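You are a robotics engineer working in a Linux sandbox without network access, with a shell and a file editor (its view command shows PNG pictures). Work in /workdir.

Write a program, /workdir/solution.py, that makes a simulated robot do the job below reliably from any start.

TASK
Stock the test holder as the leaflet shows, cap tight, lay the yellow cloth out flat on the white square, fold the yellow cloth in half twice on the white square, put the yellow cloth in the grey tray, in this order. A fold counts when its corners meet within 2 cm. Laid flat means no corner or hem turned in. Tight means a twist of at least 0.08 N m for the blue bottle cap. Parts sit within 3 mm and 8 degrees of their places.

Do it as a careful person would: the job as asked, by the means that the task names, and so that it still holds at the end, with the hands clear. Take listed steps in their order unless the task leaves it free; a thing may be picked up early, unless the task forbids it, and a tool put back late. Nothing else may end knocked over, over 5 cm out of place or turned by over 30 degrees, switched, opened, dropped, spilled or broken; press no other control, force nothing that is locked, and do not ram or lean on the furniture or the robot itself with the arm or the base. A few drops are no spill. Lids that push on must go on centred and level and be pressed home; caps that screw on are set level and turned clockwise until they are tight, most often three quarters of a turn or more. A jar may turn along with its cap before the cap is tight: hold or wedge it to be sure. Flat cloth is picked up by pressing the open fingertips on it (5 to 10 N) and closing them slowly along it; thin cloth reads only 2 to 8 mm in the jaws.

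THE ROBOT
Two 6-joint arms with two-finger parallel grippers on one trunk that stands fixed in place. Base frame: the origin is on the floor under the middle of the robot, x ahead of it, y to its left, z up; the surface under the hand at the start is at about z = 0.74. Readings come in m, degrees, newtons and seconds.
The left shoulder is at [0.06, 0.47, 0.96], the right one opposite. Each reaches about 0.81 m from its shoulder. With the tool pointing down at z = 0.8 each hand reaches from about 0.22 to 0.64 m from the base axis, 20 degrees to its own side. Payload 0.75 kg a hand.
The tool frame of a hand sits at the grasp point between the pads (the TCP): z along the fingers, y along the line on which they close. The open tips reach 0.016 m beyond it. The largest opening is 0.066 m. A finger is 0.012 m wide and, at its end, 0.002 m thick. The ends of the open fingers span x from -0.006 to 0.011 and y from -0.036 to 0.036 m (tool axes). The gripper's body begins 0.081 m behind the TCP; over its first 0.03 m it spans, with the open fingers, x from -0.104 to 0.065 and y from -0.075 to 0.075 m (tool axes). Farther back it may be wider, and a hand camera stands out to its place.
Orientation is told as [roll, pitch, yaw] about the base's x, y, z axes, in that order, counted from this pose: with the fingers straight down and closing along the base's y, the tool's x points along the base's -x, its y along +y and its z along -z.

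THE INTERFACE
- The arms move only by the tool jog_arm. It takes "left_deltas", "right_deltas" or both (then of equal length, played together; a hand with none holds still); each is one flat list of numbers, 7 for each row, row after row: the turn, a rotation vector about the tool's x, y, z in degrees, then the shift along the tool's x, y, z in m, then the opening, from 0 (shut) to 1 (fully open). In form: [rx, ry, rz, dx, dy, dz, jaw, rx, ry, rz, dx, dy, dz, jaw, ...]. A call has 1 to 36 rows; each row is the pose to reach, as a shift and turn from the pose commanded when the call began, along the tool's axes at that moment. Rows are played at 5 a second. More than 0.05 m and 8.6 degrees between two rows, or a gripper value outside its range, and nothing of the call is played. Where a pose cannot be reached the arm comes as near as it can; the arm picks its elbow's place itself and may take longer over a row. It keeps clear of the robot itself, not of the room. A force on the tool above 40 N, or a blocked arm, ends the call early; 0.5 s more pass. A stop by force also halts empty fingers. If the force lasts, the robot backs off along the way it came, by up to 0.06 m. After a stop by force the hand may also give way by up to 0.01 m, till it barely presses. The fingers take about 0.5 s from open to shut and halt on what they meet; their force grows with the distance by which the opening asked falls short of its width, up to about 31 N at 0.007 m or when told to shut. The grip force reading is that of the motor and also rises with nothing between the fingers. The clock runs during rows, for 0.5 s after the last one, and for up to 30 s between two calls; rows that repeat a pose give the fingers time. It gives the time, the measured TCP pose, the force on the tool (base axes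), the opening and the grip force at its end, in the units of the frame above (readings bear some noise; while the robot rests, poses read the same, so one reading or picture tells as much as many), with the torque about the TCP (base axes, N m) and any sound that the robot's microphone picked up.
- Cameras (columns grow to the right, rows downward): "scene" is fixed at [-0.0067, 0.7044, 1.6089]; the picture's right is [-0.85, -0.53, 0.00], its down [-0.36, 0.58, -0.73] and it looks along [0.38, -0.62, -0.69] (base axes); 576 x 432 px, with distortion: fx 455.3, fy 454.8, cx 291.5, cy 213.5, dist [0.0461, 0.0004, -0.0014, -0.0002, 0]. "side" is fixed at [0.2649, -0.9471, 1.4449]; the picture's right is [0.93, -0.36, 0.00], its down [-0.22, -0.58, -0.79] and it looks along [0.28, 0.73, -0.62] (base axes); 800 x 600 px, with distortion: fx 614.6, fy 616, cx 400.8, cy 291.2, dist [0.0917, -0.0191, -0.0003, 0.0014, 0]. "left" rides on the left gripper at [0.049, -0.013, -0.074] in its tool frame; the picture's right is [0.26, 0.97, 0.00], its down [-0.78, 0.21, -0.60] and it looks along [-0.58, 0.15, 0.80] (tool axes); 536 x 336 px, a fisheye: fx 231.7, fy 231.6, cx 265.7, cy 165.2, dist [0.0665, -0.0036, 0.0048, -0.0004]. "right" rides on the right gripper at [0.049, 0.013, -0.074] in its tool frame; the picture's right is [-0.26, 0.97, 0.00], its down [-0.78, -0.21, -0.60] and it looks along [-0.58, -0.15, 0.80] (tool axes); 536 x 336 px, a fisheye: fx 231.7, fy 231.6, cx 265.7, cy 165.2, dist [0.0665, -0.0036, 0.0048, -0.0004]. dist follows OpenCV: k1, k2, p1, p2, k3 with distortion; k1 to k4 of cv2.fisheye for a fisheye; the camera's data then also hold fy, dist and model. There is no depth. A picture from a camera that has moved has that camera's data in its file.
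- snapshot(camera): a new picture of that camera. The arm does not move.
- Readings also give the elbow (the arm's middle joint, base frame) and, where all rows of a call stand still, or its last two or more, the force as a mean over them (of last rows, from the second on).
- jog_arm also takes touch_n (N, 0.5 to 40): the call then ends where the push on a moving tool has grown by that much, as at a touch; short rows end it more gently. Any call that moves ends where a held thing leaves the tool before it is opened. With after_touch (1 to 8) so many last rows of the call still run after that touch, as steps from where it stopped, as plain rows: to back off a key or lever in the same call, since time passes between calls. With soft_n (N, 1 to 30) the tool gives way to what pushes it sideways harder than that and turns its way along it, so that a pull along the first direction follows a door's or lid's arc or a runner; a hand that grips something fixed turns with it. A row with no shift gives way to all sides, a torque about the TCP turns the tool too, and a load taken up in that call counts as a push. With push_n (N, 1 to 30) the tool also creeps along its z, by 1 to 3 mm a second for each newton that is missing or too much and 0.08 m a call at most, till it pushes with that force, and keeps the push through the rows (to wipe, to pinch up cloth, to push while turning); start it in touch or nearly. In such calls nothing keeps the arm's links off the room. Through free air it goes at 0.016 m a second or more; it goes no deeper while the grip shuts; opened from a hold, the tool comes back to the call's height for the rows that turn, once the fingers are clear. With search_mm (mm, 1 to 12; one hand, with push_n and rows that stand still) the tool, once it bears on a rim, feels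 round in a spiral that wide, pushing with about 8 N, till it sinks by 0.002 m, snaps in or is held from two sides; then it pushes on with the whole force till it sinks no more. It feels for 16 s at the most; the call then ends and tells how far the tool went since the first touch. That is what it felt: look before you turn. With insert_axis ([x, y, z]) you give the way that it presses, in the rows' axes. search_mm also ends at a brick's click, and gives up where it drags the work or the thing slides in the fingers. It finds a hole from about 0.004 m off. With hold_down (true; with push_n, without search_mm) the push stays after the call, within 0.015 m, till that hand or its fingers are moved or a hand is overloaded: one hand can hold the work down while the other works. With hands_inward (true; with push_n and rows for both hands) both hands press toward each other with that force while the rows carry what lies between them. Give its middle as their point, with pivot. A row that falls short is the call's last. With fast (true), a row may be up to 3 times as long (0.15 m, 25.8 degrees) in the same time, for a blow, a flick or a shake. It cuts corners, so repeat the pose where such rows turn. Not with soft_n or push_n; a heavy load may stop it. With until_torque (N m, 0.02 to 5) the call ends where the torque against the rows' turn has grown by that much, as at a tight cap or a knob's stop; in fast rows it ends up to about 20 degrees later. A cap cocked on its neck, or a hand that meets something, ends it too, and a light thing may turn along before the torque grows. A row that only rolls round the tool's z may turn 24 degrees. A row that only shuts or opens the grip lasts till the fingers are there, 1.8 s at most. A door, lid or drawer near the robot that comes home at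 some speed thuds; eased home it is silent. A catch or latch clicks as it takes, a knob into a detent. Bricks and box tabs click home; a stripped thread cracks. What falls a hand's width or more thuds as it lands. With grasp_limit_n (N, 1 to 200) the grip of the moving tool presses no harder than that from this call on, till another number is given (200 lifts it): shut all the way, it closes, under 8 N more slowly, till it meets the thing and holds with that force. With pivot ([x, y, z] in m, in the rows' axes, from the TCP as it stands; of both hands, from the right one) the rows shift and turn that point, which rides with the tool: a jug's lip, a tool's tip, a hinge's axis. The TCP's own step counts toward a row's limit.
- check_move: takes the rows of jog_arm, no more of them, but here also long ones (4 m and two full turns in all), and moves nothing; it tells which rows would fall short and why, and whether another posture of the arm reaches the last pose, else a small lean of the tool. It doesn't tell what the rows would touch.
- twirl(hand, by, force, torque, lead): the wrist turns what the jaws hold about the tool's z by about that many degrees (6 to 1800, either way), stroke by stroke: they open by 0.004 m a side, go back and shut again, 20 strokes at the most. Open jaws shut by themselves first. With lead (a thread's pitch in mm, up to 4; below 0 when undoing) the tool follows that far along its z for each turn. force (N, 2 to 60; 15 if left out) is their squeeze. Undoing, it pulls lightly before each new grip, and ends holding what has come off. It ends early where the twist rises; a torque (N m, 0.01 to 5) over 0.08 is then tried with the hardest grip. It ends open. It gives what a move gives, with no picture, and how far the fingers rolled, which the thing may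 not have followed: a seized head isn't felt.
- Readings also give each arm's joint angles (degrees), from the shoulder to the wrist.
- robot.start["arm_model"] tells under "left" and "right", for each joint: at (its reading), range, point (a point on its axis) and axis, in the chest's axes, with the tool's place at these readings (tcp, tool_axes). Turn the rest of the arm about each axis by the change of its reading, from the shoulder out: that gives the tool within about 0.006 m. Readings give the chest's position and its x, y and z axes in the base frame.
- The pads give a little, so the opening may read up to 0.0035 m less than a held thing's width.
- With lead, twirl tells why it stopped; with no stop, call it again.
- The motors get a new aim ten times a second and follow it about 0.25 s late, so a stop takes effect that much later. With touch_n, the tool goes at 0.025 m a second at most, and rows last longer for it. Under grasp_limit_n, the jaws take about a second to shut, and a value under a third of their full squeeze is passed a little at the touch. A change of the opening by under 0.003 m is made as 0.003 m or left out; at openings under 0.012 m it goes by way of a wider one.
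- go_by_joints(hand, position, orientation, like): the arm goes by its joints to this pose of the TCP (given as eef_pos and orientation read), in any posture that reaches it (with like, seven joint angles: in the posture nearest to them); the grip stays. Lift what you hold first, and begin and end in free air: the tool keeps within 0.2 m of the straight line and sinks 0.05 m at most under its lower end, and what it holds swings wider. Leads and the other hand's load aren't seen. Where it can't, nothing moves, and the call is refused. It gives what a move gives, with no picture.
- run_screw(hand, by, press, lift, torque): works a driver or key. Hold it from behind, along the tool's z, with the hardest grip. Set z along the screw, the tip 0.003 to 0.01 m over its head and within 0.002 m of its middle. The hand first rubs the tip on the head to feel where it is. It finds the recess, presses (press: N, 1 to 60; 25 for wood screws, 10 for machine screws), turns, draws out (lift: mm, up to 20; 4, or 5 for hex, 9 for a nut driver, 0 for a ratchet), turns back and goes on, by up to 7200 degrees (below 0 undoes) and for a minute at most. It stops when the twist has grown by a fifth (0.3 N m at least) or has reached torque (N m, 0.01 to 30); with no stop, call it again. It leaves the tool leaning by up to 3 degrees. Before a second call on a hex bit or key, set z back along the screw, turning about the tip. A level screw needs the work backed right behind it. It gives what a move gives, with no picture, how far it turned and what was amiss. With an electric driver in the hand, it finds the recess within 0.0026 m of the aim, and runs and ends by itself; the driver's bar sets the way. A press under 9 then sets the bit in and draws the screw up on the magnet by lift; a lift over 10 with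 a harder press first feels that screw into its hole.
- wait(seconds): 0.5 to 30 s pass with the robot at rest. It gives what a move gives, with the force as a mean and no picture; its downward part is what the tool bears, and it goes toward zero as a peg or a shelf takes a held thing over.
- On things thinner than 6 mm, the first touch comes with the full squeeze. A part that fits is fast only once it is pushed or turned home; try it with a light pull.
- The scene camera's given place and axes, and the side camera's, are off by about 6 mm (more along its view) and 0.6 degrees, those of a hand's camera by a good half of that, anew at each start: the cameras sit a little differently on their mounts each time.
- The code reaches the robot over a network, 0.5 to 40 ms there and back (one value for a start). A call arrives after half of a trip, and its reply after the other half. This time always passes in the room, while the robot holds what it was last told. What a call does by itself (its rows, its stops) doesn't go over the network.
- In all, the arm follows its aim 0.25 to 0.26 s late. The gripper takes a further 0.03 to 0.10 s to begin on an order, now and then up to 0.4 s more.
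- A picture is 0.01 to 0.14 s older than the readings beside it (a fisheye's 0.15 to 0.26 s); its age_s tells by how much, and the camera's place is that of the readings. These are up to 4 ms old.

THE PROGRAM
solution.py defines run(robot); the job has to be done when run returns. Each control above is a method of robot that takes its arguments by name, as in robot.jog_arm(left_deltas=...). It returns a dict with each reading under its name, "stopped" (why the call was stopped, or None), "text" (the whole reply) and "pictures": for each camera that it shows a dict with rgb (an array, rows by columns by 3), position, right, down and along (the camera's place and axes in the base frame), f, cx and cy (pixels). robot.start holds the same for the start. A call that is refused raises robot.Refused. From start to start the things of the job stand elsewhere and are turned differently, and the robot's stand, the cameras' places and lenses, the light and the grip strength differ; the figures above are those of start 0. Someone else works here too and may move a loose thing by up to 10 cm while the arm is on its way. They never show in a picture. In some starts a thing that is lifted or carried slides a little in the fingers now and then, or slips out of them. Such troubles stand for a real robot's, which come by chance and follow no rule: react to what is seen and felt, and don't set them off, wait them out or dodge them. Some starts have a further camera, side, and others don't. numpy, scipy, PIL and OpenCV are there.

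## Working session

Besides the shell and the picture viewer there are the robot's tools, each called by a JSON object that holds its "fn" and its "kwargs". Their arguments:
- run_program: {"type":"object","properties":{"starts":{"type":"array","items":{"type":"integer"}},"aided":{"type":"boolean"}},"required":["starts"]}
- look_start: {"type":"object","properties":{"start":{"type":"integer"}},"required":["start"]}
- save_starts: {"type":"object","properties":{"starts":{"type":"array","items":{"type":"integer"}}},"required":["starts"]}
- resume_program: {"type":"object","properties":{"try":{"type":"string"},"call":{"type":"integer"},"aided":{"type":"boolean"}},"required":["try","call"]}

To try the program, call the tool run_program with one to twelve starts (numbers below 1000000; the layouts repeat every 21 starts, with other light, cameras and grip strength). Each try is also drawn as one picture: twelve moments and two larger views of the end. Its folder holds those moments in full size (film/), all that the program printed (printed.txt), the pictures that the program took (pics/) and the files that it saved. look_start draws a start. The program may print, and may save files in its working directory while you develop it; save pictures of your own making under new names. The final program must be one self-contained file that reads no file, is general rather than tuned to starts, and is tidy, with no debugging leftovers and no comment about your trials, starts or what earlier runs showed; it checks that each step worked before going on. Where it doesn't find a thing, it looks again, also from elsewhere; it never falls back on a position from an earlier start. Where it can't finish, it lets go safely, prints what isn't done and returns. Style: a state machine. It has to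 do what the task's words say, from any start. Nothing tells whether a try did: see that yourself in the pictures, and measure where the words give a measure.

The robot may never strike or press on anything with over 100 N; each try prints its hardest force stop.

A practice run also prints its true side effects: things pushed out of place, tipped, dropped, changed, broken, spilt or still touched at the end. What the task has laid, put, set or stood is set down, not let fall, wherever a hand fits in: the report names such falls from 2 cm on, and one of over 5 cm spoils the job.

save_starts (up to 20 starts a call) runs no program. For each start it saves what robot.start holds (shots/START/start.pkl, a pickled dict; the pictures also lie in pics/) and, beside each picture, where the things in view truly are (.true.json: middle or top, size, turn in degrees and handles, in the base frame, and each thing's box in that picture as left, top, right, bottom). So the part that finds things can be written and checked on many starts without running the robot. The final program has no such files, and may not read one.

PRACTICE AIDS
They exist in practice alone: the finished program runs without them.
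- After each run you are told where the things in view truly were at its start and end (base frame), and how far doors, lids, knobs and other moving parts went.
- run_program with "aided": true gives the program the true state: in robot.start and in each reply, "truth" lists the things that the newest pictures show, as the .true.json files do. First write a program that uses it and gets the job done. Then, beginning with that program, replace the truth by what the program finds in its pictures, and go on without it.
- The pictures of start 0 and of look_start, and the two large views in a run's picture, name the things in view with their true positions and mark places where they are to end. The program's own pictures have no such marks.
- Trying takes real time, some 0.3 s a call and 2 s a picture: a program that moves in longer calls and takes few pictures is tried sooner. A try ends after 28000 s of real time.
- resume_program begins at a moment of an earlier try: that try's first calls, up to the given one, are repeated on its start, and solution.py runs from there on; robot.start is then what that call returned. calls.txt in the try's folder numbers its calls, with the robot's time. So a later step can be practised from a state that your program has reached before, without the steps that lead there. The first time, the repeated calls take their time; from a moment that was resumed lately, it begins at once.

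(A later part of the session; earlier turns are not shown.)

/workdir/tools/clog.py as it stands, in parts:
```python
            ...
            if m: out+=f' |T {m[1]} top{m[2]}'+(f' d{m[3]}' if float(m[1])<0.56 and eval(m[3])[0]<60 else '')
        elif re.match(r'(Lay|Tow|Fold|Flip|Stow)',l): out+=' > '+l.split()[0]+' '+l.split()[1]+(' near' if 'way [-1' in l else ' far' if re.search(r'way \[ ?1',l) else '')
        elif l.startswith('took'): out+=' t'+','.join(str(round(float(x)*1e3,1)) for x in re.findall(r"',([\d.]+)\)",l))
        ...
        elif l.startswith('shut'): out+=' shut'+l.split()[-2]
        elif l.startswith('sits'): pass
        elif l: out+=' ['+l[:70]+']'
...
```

```bash
cd /workdir; sed -i "s/elif re.match(r'(Lay|Tow|Fold|Flip|Stow)',l)/elif re.match(r'(Lay|Tow|Fold|Flip|Stow|Slide|Lift)',l)/; s/        elif l.startswith('sits'): pass/        elif l.startswith(('sits','slid','spots','tips','VAR')) or ' tip \[' in l: pass/" tools/clog.py; python3 tools/clog.py 046_start{38,41,42,34,89,59,62,22,23,39} | sed -E 's/gaps //; s/ sq / s/' | cut -c1-170; tail -5 runs/046_start51/out.txt | cut -c1-250
```

```text
=== 046_start38
71 None 0.25 [330,-181] -23 [161,146,97] [114,128,99] [41,42,10,15] s377 |T 0.26 top62 > Tow 0.5 t2.1
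95 None 0.55 [434,9] 0 [172,141,97] [248,245,203] [54,27,67,6] s241 |T 0.53 top40 > Lay 0.6 near t2.3,2.1 s0.24
130 None 1.04 [378,32] 1 [261,257,257] [259,254,251] [6,3,17,6] s196 |T 0.99 top9 > Slide 0.2
154 None 1.0 [426,82] 1 [255,250,246] [253,251,253] [12,3,17,2] s146 |T 0.95 top9 > Slide 0.2
172 None 1.01 [383,35] 0 [251,251,257] [266,250,248] [2,21,4,11] s195 |T 0.95 top10 > Lay 2.3 near t1.7,1.9 s0.236
205 0 1.03 [378,18] -1 [262,253,255] [261,253,253] [6,3,11,3] s209 |T 1.0 top7 > Slide 0.2
223 0 1.03 [430,72] 1 [259,255,255] [257,251,254] [3,2,6,5] s152 |T 1.0 top6 > Fold 0.6 near t2.3,2.3
252 1 0.54 [376,90] 0 [131,132,131] [261,258,257] [4,3,6,6] s136 |T 0.53 top6 d[3,3,252,255,255,258] > Flip 0.3 shutmax
311 None 0.3 [382,-4] 1 [136,137,125] [143,141,141] [7,15,6,5] s172 |T 0.29 top19 d[2,7,29,31,35,37] > Lay 0.7 near t10.1,0.0 t0.0 [spread: the fingers did not get hold o
348 None 0.28 [379,10] 0 [133,133,131] [132,136,144] [13,6,7,10] s156 |T 0.28 top23 d[2,3,22,24,25,26] > Tow 0.8 t1.9
380 None 0.35 [467,45] 11 [86,164,166] [150,151,115] [39,29,23,58] s146 |T 0.35 top29 d[25,26,49,85,105,120] > Lay 2.7 far t2.3,2.1 s0.165
411 None 0.3 [483,63] 40 [80,118,58] [232,204,101] [14,10,80,39] s198 |T 0.29 top43 d[23,26,37,208,221,241] > Lay 3.9 near t1.9,2.1 s0.23
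443 None 0.3 [309,39] 1 [85,101,79] [213,201,114] [7,10,76,45] s187 |T 0.3 top41 d[49,134,156,170,179,212] > Tow 0.6 t1.7
471 None 0.3 [461,45] 42 [123,76,133] [183,183,171] [34,9,40,11] s190 |T 0.31 top32 d[35,144,157,173,176,189] [STOPPED] [KeyboardInterrupt] [END 471 708.8]
=== 046_start41
71 None 0.26 [357,-189] 0 [105,141,106] [169,134,64] [7,41,71,23] s359 |T 0.28 top56 > Tow 1.7 t2.9
95 None 0.36 [449,10] 37 [164,141,112] [158,135,105] [20,6,78,8] s217 |T 0.37 top38 d[36,73,103,137,145,148] > Lay 1.4 far t2.6,1.9 s0.225
130 None 0.58 [483,43] -30 [90,194,243] [180,210,108] [7,9,121,53] s235 |T 0.56 top33 > Lay 3.1 near t1.8,0.0 t1.9 s0.222
169 0 1.02 [384,28] 2 [257,251,253] [257,255,255] [1,8,7,3] s198 |T 0.97 top11 > Slide 0.2
193 0 1.02 [418,63] 0 [258,254,252] [256,255,257] [4,4,12,3] s162 |T 0.97 top9 > Slide 0.2
217 0 1.02 [423,68] -1 [255,254,251] [256,255,257] [5,12,3,6] s160 |T 0.97 top9 > Slide 0.2
241 0 1.01 [424,68] -2 [255,251,251] [255,256,257] [4,11,2,5] s161 |T 0.97 top9 > Slide 0.2
265 0 1.01 [424,68] -1 [255,252,251] [256,255,257] [5,13,2,5] s159 |T 0.97 top9 > Fold 0.5 near t1.9,2.1
293 1 0.53 [389,85] 0 [125,131,129] [261,259,259] [4,6,3,6] s139 |T 0.5 top12 d[1,5,253,254,258,259] > Flip 0.3 shutmax
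354 None 0.27 [391,-5] -4 [135,134,117] [126,136,135] [18,16,5,7] s175 |T 0.27 top28 d[6,14,19,30,41,47] > Tow 0.4 t2.6
378 None 0.26 [475,56] -12 [146,157,159] [85,119,114] [24,11,14,31] s123 |T 0.28 top43 d[6,7,34,37,39,43] > Lay 3.8 near t1.9,3.5 s0.129
408 None 0.38 [385,63] 43 [207,222,203] [89,120,107] [27,47,34,7] s185 |T 0.38 top28 d[21,52,192,197,225,226] > Lay 1.1 near t2.2,2.1 s0.237
445 None 0.7 [390,23] 3 [164,175,181] [265,247,257] [25,15,20,6] s214 |T 0.66 top18 [STOPPED] [KeyboardInterrupt] [END 445 637.0]
=== 046_start42
71 None 0.28 [479,-284] 3 [136,157,96] [119,137,69] [9,15,55,62] s418 |T 0.3 top58 > Tow 0.8 t3.8
95 None 0.39 [393,-63] 12 [95,137,92] [158,202,213] [72,32,47,5] s240 |T 0.4 top40 > Lay 2.3 far t2.9,2.7 s0.147
124 None 0.47 [501,-15] 0 [77,139,133] [191,217,233] [4,30,6,64] s176 |T 0.43 top41 > Lay 1.1 near t2.2,2.0 s0.229
160 None 0.98 [441,-4] 3 [252,243,244] [251,252,250] [16,1,9,2] s181 |T 0.95 top11 > Slide 0.2
178 None 0.96 [482,38] 0 [253,243,239] [239,247,253] [0,25,3,25] s134 |T 0.93 top11 > Slide 0.2
196 None 0.97 [437,-12] 0 [237,245,250] [247,247,247] [2,17,3,24] s186 |T 0.94 top17 > Lay 0.4 far t2.0,1.8 s0.244
224 None 0.86 [439,-27] 3 [243,223,215] [253,240,242] [11,14,42,6] s211 |T 0.82 top30 > Lay 0.5 near t1.8,1.6 s0.243
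258 None 0.94 [423,-13] 6 [200,238,249] [217,255,256] [53,4,11,3] s203 |T 0.92 top26 > Slide 0.2
282 None 0.94 [462,28] 0 [215,245,241] [208,249,253] [3,21,0,51] s149 |T 0.91 top15 > Slide 0.2
300 None 1.0 [486,-1] 2 [236,251,255] [240,251,261] [29,3,5,3] s175 |T 0.97 top17 > Slide 0.2
318 None 0.99 [523,39] 0 [250,250,248] [236,250,259] [2,12,0,23] s169 |T 0.95 top11 > Slide 0.3
336 0 1.01 [477,81] 2 [258,255,253] [257,243,262] [5,6,8,2] s172 |T 1.0 top10 > Slide 0.5
354 0 1.03 [486,70] 1 [257,254,255] [246,253,261] [5,5,6,3] s156 |T 1.0 top10 > Fold 0.6 near t2.0,2.0
382 1 0.52 [432,39] 0 [131,127,123] [261,257,260] [6,4,4,4] s135 |T 0.5 top14 d[3,8,253,254,256,257] > Flip 0.8 shutmax
440 None 0.29 [432,-54] -2 [135,131,129] [137,137,145] [8,12,6,12] s171 |T 0.28 top23 d[7,22,23,27,29,31] > Lay 0.6 far t1.6,2.0 s0.129
473 None 0.59 [436,-21] 3 [118,229,223] [143,186,159] [62,27,12,43] s184 |T 0.58 top33 [STOPPED] [KeyboardInterrupt] [END 473 683.9]
=== 046_start34
71 None 0.26 [334,-183] -33 [173,149,118] [105,116,111] [45,43,7,13] s384 |T 0.28 top57 > Tow 1.9 t1.9
95 None 0.52 [421,-14] -17 [76,153,101] [140,271,266] [38,54,24,87] s266 |T 0.52 top32 > Lay 0.8 near t2.7,2.1 s0.171
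128 None 0.67 [376,47] 13 [196,206,243] [192,204,200] [65,6,16,8] s228 |T 0.66 top30 > Lay 0.6 far t2.7,2.3 s0.18
155 None 0.74 [445,19] 3 [209,220,215] [232,215,200] [26,6,23,26] s191 |T 0.72 top19 > Lay 0.6 near t2.1,2.3 s0.212
186 None 0.88 [390,32] 0 [240,239,229] [244,236,220] [16,8,34,3] s178 |T 0.86 top28 > Slide 0.2
204 None 1.0 [427,-10] 1 [235,253,257] [255,255,245] [3,5,2,29] s226 |T 0.97 top19 > Slide 0.2
222 None 0.91 [482,-46] 0 [235,253,247] [253,217,238] [19,4,29,4] s271 |T 0.91 top19 > Slide 0.2
240 None 0.99 [407,27] 1 [240,251,253] [257,247,235] [1,10,6,36] s190 |T 0.96 top24 > Lay 1.4 near t2.1,2.1 s0.226
272 None 0.93 [394,14] -3 [257,237,211] [207,254,252] [49,15,4,3] s216 |T 0.9 top16 > Slide 0.2
296 0 1.01 [443,61] 1 [258,253,249] [249,253,255] [4,15,16,3] s161 |T 0.98 top14 > Slide 0.3
320 None 1.01 [440,65] 0 [259,253,245] [251,253,253] [17,15,4,2] s156 |T 0.97 top13 > Slide 0.2
344 None 1.02 [485,106] -1 [259,253,247] [249,253,255] [14,16,4,7] s178 |T 0.98 top14 > Lay 0.4 near t2.1,2.1 s0.235
374 0 1.04 [390,28] -1 [261,257,261] [257,253,255] [3,11,5,3] s192 |T 0.99 top9 > Slide 0.2
392 0 1.03 [431,70] -1 [260,255,257] [257,251,255] [3,13,6,6] s149 |T 1.0 top13 > Fold 0.5 near t2.1,2.1
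417 1 0.53 [388,83] -2 [132,129,130] [259,255,262] [6,5,5,3] s139 |T 0.52 top12 d[4,15,248,250,258,259] > Flip 0.2 shutmax
476 None 0.29 [385,-4] -3 [135,135,132] [142,139,139] [9,5,7,8] s169 |T 0.29 top19 d[5,6,22,25,25,29] > Lay 0.7 near [spread: an arm was stopped in row 12 (right hand): t
499 2 0.28 [385,-3] -3 [135,133,135] [138,129,137] [10,4,12,9] s165 |T 0.28 top21 d[6,6,17,22,23,27] [STOPPED] [KeyboardInterrupt] [END 499 742.7]
=== 046_start89
70 None 0.32 [395,-153] -35 [172,175,160] [111,89,127] [58,36,32,12] s364 |T 0.32 top64 > Tow 0.6 t2.3
96 None 0.43 [437,2] 3 [102,166,141] [58,180,234] [99,22,24,10] s202 |T 0.41 top38 > Lay 2.2 far t3.0,2.3 s0.179
132 None 0.59 [462,20] -8 [176,191,197] [187,183,244] [2,28,22,82] s187 |T 0.55 top35 > Lay 1.2 near t2.0,2.0 s0.167
166 None 0.78 [393,43] 2 [215,233,245] [179,201,225] [63,0,18,7] s187 |T 0.76 top29 > Lay 0.5 far t10.6,2.0 s0.204
199 None 0.71 [424,9] 3 [212,202,248] [189,203,202] [39,4,15,6] s188 |T 0.68 top32 > Lay 2.6 near t1.7,0.0 t3.0 s0.232
242 None 0.86 [384,2] -12 [253,222,185] [178,252,245] [77,8,21,4] s243 |T 0.82 top26 > Slide 0.3
260 None 0.93 [414,-41] -8 [238,242,244] [237,244,240] [31,8,44,5] s272 |T 0.88 top20 > Slide 0.4
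278 None 1.06 [381,-77] 2 [262,259,261] [262,255,255] [6,3,6,20] s299 |T 1.0 top19 > Lay 0.4 near t2.0,1.7 s0.238
308 None 0.91 [410,31] 0 [255,223,233] [245,253,248] [33,7,21,7] s188 |T 0.88 top28 > Slide 0.2
326 None 0.95 [439,-8] 1 [248,243,253] [238,247,249] [5,27,3,26] s225 |T 0.91 top18 > Slide 0.2
344 None 0.9 [390,47] -2 [257,238,215] [212,242,234] [52,5,25,5] s192 |T 0.86 top22 > Lay 0.6 near t2.0,2.3 s0.236
377 None 1.01 [387,10] -5 [260,250,248] [254,256,253] [15,10,22,4] s219 |T 0.97 top19 > Slide 0.2
395 None 0.98 [426,-32] 0 [243,247,253] [251,249,251] [6,14,4,28] s248 |T 0.92 top18 > Slide 0.2
413 None 0.96 [467,-76] 0 [225,241,255] [251,249,243] [14,6,43,4] s288 |T 0.91 top28 > Lay 0.5 near t2.0,2.0 s0.244
446 None 1.05 [385,15] -2 [259,257,257] [260,258,253] [5,11,20,5] s207 |T 0.99 top19 > Slide 0.2
464 None 1.0 [422,-24] 0 [245,249,255] [257,251,251] [7,4,27,6] s238 |T 0.94 top18 > Slide 0.2
482 None 0.97 [464,-70] 0 [227,245,257] [255,251,245] [11,7,44,6] s280 |T 0.93 top28 [STOPPED] [KeyboardInterrupt] [END 482 707.0]
=== 046_start59
71 None 0.25 [331,-182] -23 [160,151,97] [116,126,100] [40,42,9,15] s377 |T 0.26 top62 > Tow 0.7 t2.3
97 None 0.4 [452,15] -18 [52,113,115] [161,267,210] [7,36,45,53] s218 |T 0.41 top43 > Lay 1.2 near t2.2,2.1 s0.148
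129 None 0.62 [356,65] 21 [163,230,248] [118,186,186] [81,8,11,12] s242 |T 0.61 top35 > Lay 1.1 far t2.2,2.0 s0.231
162 None 0.91 [413,34] 0 [243,231,229] [255,247,239] [15,13,7,3] s193 |T 0.87 top23 > Slide 0.2
186 0 1.01 [405,17] 4 [249,248,256] [260,255,254] [11,4,7,16] s214 |T 0.97 top18 > Slide 0.3
204 None 1.01 [390,39] 0 [255,251,253] [264,251,252] [8,6,24,6] s185 |T 0.96 top12 > Slide 0.2
222 None 0.97 [434,-2] 0 [239,249,257] [245,243,255] [4,15,3,26] s228 |T 0.94 top16 > Lay 0.5 near t2.0,2.1 s0.243
253 0 1.06 [374,22] -3 [258,259,263] [264,257,261] [4,7,11,4] s210 |T 1.0 top7 > Slide 0.2
271 0 1.05 [426,78] -1 [257,257,258] [259,255,263] [3,10,4,4] s152 |T 1.0 top6 > Fold 0.6 near t2.1,2.1
296 1 0.54 [378,89] 0 [131,129,131] [263,261,267] [3,7,8,6] s138 |T 0.53 top6 d[2,3,255,257,257,259] > Flip 0.3 shutmax
354 None 0.32 [382,-19] 0 [137,139,131] [159,149,151] [6,13,16,4] s196 |T 0.31 top18 d[4,7,42,45,47,50] > Lay 0.7 near t2.1,2.1 s0.136
383 None 0.51 [355,60] -11 [123,140,152] [211,235,225] [6,25,16,46] s173 |T 0.49 top33 d[56,89,113,123,198,212] > Lay 0.5 far t2.2,2.1 s0.228
413 None 0.93 [431,17] 3 [231,231,239] [256,251,254] [4,11,9,15] s211 |T 0.87 top27 > Slide 0.4
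431 None 1.02 [399,48] -1 [249,249,255] [259,257,255] [12,9,17,3] s180 |T 0.97 top17 > Slide 0.2
449 None 0.94 [438,91] -2 [239,240,231] [254,251,244] [9,11,7,7] s139 |T 0.92 top17 > Lay 0.5 near t2.0,1.8 s0.241
480 0 1.05 [374,26] 0 [257,257,261] [261,258,257] [3,10,12,6] s199 |T 1.0 top17 [STOPPED] [KeyboardInterrupt] [END 480 708.6]
=== 046_start62
71 None 0.26 [357,-189] 0 [107,141,107] [171,134,66] [23,7,41,71] s359 |T 0.28 top56 > Tow 1.6 t2.3
95 None 0.34 [446,19] 25 [130,121,83] [167,163,112] [20,5,102,13] s216 |T 0.36 top41 d[59,66,115,140,173,181] > Lay 1.7 near t12.3,2.3 s0.207
128 None 0.91 [406,37] -1 [224,227,240] [251,251,251] [6,11,8,28] s185 |T 0.89 top28 > Slide 0.2
152 None 0.97 [441,80] 1 [248,249,243] [245,247,255] [30,2,15,3] s142 |T 0.94 top16 > Slide 0.2
170 None 0.93 [395,25] 2 [220,239,253] [240,247,249] [47,5,18,5] s199 |T 0.9 top28 > Slide 0.2
188 None 0.97 [432,70] 0 [246,250,248] [247,245,251] [30,6,20,4] s156 |T 0.93 top16 > Lay 0.7 far t2.1,2.3 s0.237
216 None 0.9 [426,25] 0 [225,227,229] [251,253,245] [4,16,4,19] s200 |T 0.84 top27 > Slide 0.2
234 None 0.92 [378,-25] 1 [243,225,255] [252,241,235] [26,6,38,4] s253 |T 0.88 top29 > Slide 0.2
252 None 0.96 [446,41] 0 [251,237,231] [249,251,253] [6,30,4,28] s186 |T 0.91 top20 > Slide 0.2
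270 None 0.96 [482,-5] 2 [235,236,239] [255,254,259] [19,7,15,10] s233 |T 0.9 top23 > Slide 0.2
288 None 0.89 [523,41] -4 [227,224,228] [248,249,252] [6,17,9,28] s214 |T 0.84 top22 > Lay 2.7 far t2.3,2.7 s0.211
316 None 0.79 [450,18] 0 [193,203,209] [246,247,229] [7,22,16,21] s204 |T 0.73 top26 > Lay 0.5 near t2.1,1.9 s0.23
349 None 0.99 [397,35] 0 [257,241,251] [255,255,253] [3,12,6,12] s188 |T 0.96 top15 > Slide 0.2
373 None 0.99 [436,75] -1 [256,251,242] [249,249,255] [3,24,7,17] s152 |T 0.96 top13 > Slide 0.2
391 None 1.0 [392,28] 1 [247,251,251] [257,251,253] [17,3,17,5] s197 |T 0.96 top11 > Lay 2.4 near t2.1,2.1 s0.222
424 None 1.01 [390,24] 0 [258,235,255] [257,259,251] [9,6,11,4] s200 |T 0.97 top17 > Slide 0.2
442 0 1.05 [433,69] -1 [259,257,258] [259,257,255] [8,7,6,5] s159 |T 1.0 top8 > Fold 0.6 near t2.3,2.3
467 1 0.55 [389,89] 0 [133,131,133] [261,259,259] [3,4,7,3] s135 |T 0.53 top11 d[3,6,253,254,256,257] > Flip 0.3 shutmax
526 None 0.31 [392,-11] 0 [137,139,129] [143,149,145] [16,6,7,6] s181 |T 0.29 top20 d[3,8,42,44,48,49] [STOPPED] [KeyboardInterrupt] [END 526 722.5]
=== 046_start22
304 None 0.26 [415,19] 39 [47,91,144] [168,163,101] [31,11,22,75] s364 |T 0.28 top59 > Lay 2.2 near t3.3,2.4 s0.274
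342 None 0.46 [321,67] 4 [72,149,77] [301,245,67] [16,9,114,109] s399 |T 0.46 top27 d[39,186,223,238,244,345] > Tow 0.6 t2.2
366 None 0.85 [418,38] 24 [165,232,253] [150,249,245] [97,4,13,15] s412 |T 0.83 top19 > Slide 0.4
384 None 0.93 [467,25] 24 [198,246,255] [187,248,244] [65,6,8,18] s426 |T 0.91 top17 > Lay 0.6 near t1.8,2.2 s0.238
414 None 0.9 [379,53] 10 [222,222,241] [241,251,254] [36,5,18,7] s388 |T 0.87 top17 > Slide 0.3
438 None 0.92 [481,170] 0 [247,243,229] [235,239,252] [3,36,4,30] s252 |T 0.88 top14 > Slide 0.2
462 None 0.93 [448,128] -1 [235,241,243] [250,243,233] [5,47,6,27] s299 |T 0.88 top19 > Slide 0.2
486 None 0.93 [485,166] 1 [248,243,232] [239,237,251] [34,6,33,3] s260 |T 0.88 top15 > Lay 0.7 near t2.2,2.2 s0.228
521 0 1.04 [389,47] 3 [262,251,253] [259,257,256] [6,4,13,5] s379 |T 1.0 top12 > Slide 0.2
545 None 0.97 [494,157] 0 [257,247,237] [253,243,255] [3,29,4,13] s262 |T 0.94 top18 > Slide 0.4
569 0 1.05 [416,227] -1 [261,257,257] [261,255,257] [3,12,7,6] s189 |T 1.0 top6 > Slide 0.2
593 None 1.02 [424,235] 0 [259,255,247] [257,251,257] [8,3,18,4] s181 |T 0.98 top10 > Slide 0.2
617 0 1.04 [471,176] 2 [258,253,253] [260,257,256] [5,6,11,10] s245 |T 0.99 top9 > Slide 0.5
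641 0 1.04 [412,239] -2 [261,255,250] [259,253,255] [9,11,9,7] s179 |T 0.97 top7 > Slide 0.2
665 None 1.02 [418,243] -1 [259,253,247] [258,251,258] [5,17,4,7] s173 |T 0.99 top8 [STOPPED] [KeyboardInterrupt] [END 665 974.6]
=== 046_start23
259 None 0.23 [449,-211] -19 [152,156,82] [111,105,84] [36,38,26,16] s400 |T 0.27 top57 > Tow 1.4 t2.0
283 None 0.41 [419,-81] -12 [81,144,84] [236,212,124] [22,38,98,11] s304 |T 0.41 top35 d[31,118,131,190,236,249] > Lay 0.8 near t2.2,1.6 s0.305
321 None 0.44 [374,41] 2 [85,144,84] [266,219,89] [10,0,114,113] s228 |T 0.44 top25 d[36,207,233,241,246,353] > Lay 3.9 far t1.6,0.0 t1.8 s0.181
360 None 0.88 [424,1] 6 [256,241,216] [239,236,225] [4,34,14,6] s233 |T 0.84 top20 > Slide 0.2
378 None 0.95 [488,75] 8 [257,243,227] [253,247,242] [5,9,23,7] s167 |T 0.91 top19 > Slide 0.3
396 None 0.95 [446,119] 0 [257,245,234] [254,247,236] [15,13,13,0] s174 |T 0.92 top20 > Slide 0.6
414 None 0.93 [485,85] 2 [243,238,240] [242,241,251] [1,19,4,15] s139 |T 0.9 top19 > Lay 0.8 near t1.8,1.8 s0.229
449 None 0.96 [447,29] -2 [259,235,228] [242,258,256] [37,9,8,4] s206 |T 0.92 top23 > Slide 0.2
467 0 1.03 [487,71] 1 [261,257,249] [251,253,258] [3,13,10,8] s154 |T 0.99 top13 > Fold 0.6 near t1.8,2.0
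492 1 0.53 [443,93] 0 [134,131,128] [261,257,255] [4,3,8,4] s135 |T 0.52 top12 d[5,11,249,250,254,255] > Flip 0.6 shutmax
550 2 0.27 [446,6] -5 [133,134,132] [130,129,133] [9,7,6,10] s163 |T 0.27 top23 d[8,13,19,21,32,33] > Stow 1.5
584 None 0.22 [447,-424] -29 [125,125,118] [116,112,124] [27,17,20,10] s606 |T 0.2 top47 d[3,19,20,22,36,37] [STOPPED] [KeyboardInterrupt] [END 584 827.2]
=== 046_start39
256 None 0.27 [365,-226] 41 [90,119,91] [117,163,183] [53,49,7,19] s434 |T 0.29 top58 > Tow 1.6 t3.0
282 None 0.35 [454,6] -14 [74,94,107] [188,197,216] [7,40,34,66] s219 |T 0.37 top40 > Lay 1.2 near t2.4,1.9 s0.145
312 None 0.56 [343,72] 29 [178,214,244] [115,158,172] [77,7,11,18] s267 |T 0.56 top36 > Lay 2.6 far t1.8,1.9 s0.129
347 None 0.57 [440,27] 3 [165,199,225] [114,170,196] [67,6,9,17] s160 |T 0.58 top37 > Lay 0.8 near t2.9,2.1 s0.183
379 None 0.67 [353,55] 22 [155,223,248] [172,200,164] [56,5,15,36] s246 |T 0.65 top38 > Lay 1.3 far t2.1,2.2 s0.234
407 None 0.9 [431,32] -1 [252,219,252] [249,246,235] [9,15,17,14] s190 |T 0.87 top18 > Slide 0.2
425 None 1.03 [390,-23] 0 [248,256,260] [255,255,255] [4,6,4,16] s246 |T 0.98 top15 > Slide 0.2
443 0 1.03 [451,37] -1 [257,255,255] [255,251,257] [6,9,4,9] s187 |T 1.0 top10 > Slide 0.2
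461 0 1.02 [422,64] -1 [261,253,255] [257,251,253] [11,6,9,6] s160 |T 0.98 top10 > Slide 0.2
479 0 1.03 [428,69] -1 [261,255,255] [257,248,257] [8,7,4,7] s157 |T 0.99 top9 > Fold 0.5 near t2.1,2.2
507 1 0.54 [387,86] 0 [131,131,133] [262,262,259] [3,7,4,6] s135 |T 0.52 top10 d[3,3,250,252,253,255] > Flip 0.3 shutmax
566 None 0.28 [402,-13] 16 [151,166,88] [73,138,102] [21,43,50,15] s208 |T 0.28 top27 d[14,39,50,52,64,101] [STOPPED] [KeyboardInterrupt] [END 566 813.8]
survey: the holder, the square or the tray is not to be seen
FAULT 355 []
STOPPED
KeyboardInterrupt
END 355 363.1
```

```bash
cd /workdir; ls; ls src tools exp; wc -l src/*.py; ls runs | tail -20
```

```text
cal
exp
lib.py
pics
runs
shots
solution.py
src
start0
tools
view
exp:
c1.py
c10.py
c2.py
c3.py
c4.py
c5.py
c6.py
c7.py
c8.py
c9.py
c9a.py
cl0.py
dbg.py
e1.py
e2.py
e3.py
e4.py
e5.py
e6.py
old_cloth.txt
par.txt
rec.py
ses.py
stop.txt
x1.py

src:
a_geometry.py
b_arm.py
c_views.py
d_shapes.py
e_scene.py
f_room.py
g_parts.py
h_stock.py
i_cloth.py
j_job.py

tools:
build.py
calls.py
cl.py
clog.py
cv.py
cz.py
dev.py
ed.py
ex.sh
fitkin.py
geo.py
go.sh
holds.py
holdset.py
holdset2.py
holdshow.py
holdtest.py
kin.py
mock.py
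mock2.py
mont.py
nw.py
plans.py
plot.py
sfm.py
sh.py
sn.py
stiff.py
track.py
ws.py
zoom.py
   175 src/a_geometry.py
   300 src/b_arm.py
   237 src/c_views.py
   206 src/d_shapes.py
   317 src/e_scene.py
   243 src/f_room.py
   182 src/g_parts.py
   213 src/h_stock.py
   706 src/i_cloth.py
   213 src/j_job.py
  2792 total
045_start13
045_start15
045_start16
045_start18
045_start2
045_start20
045_start6
045_start8
046_start22
046_start23
046_start29
046_start34
046_start38
046_start39
046_start41
046_start42
046_start51
046_start59
046_start62
046_start89
```

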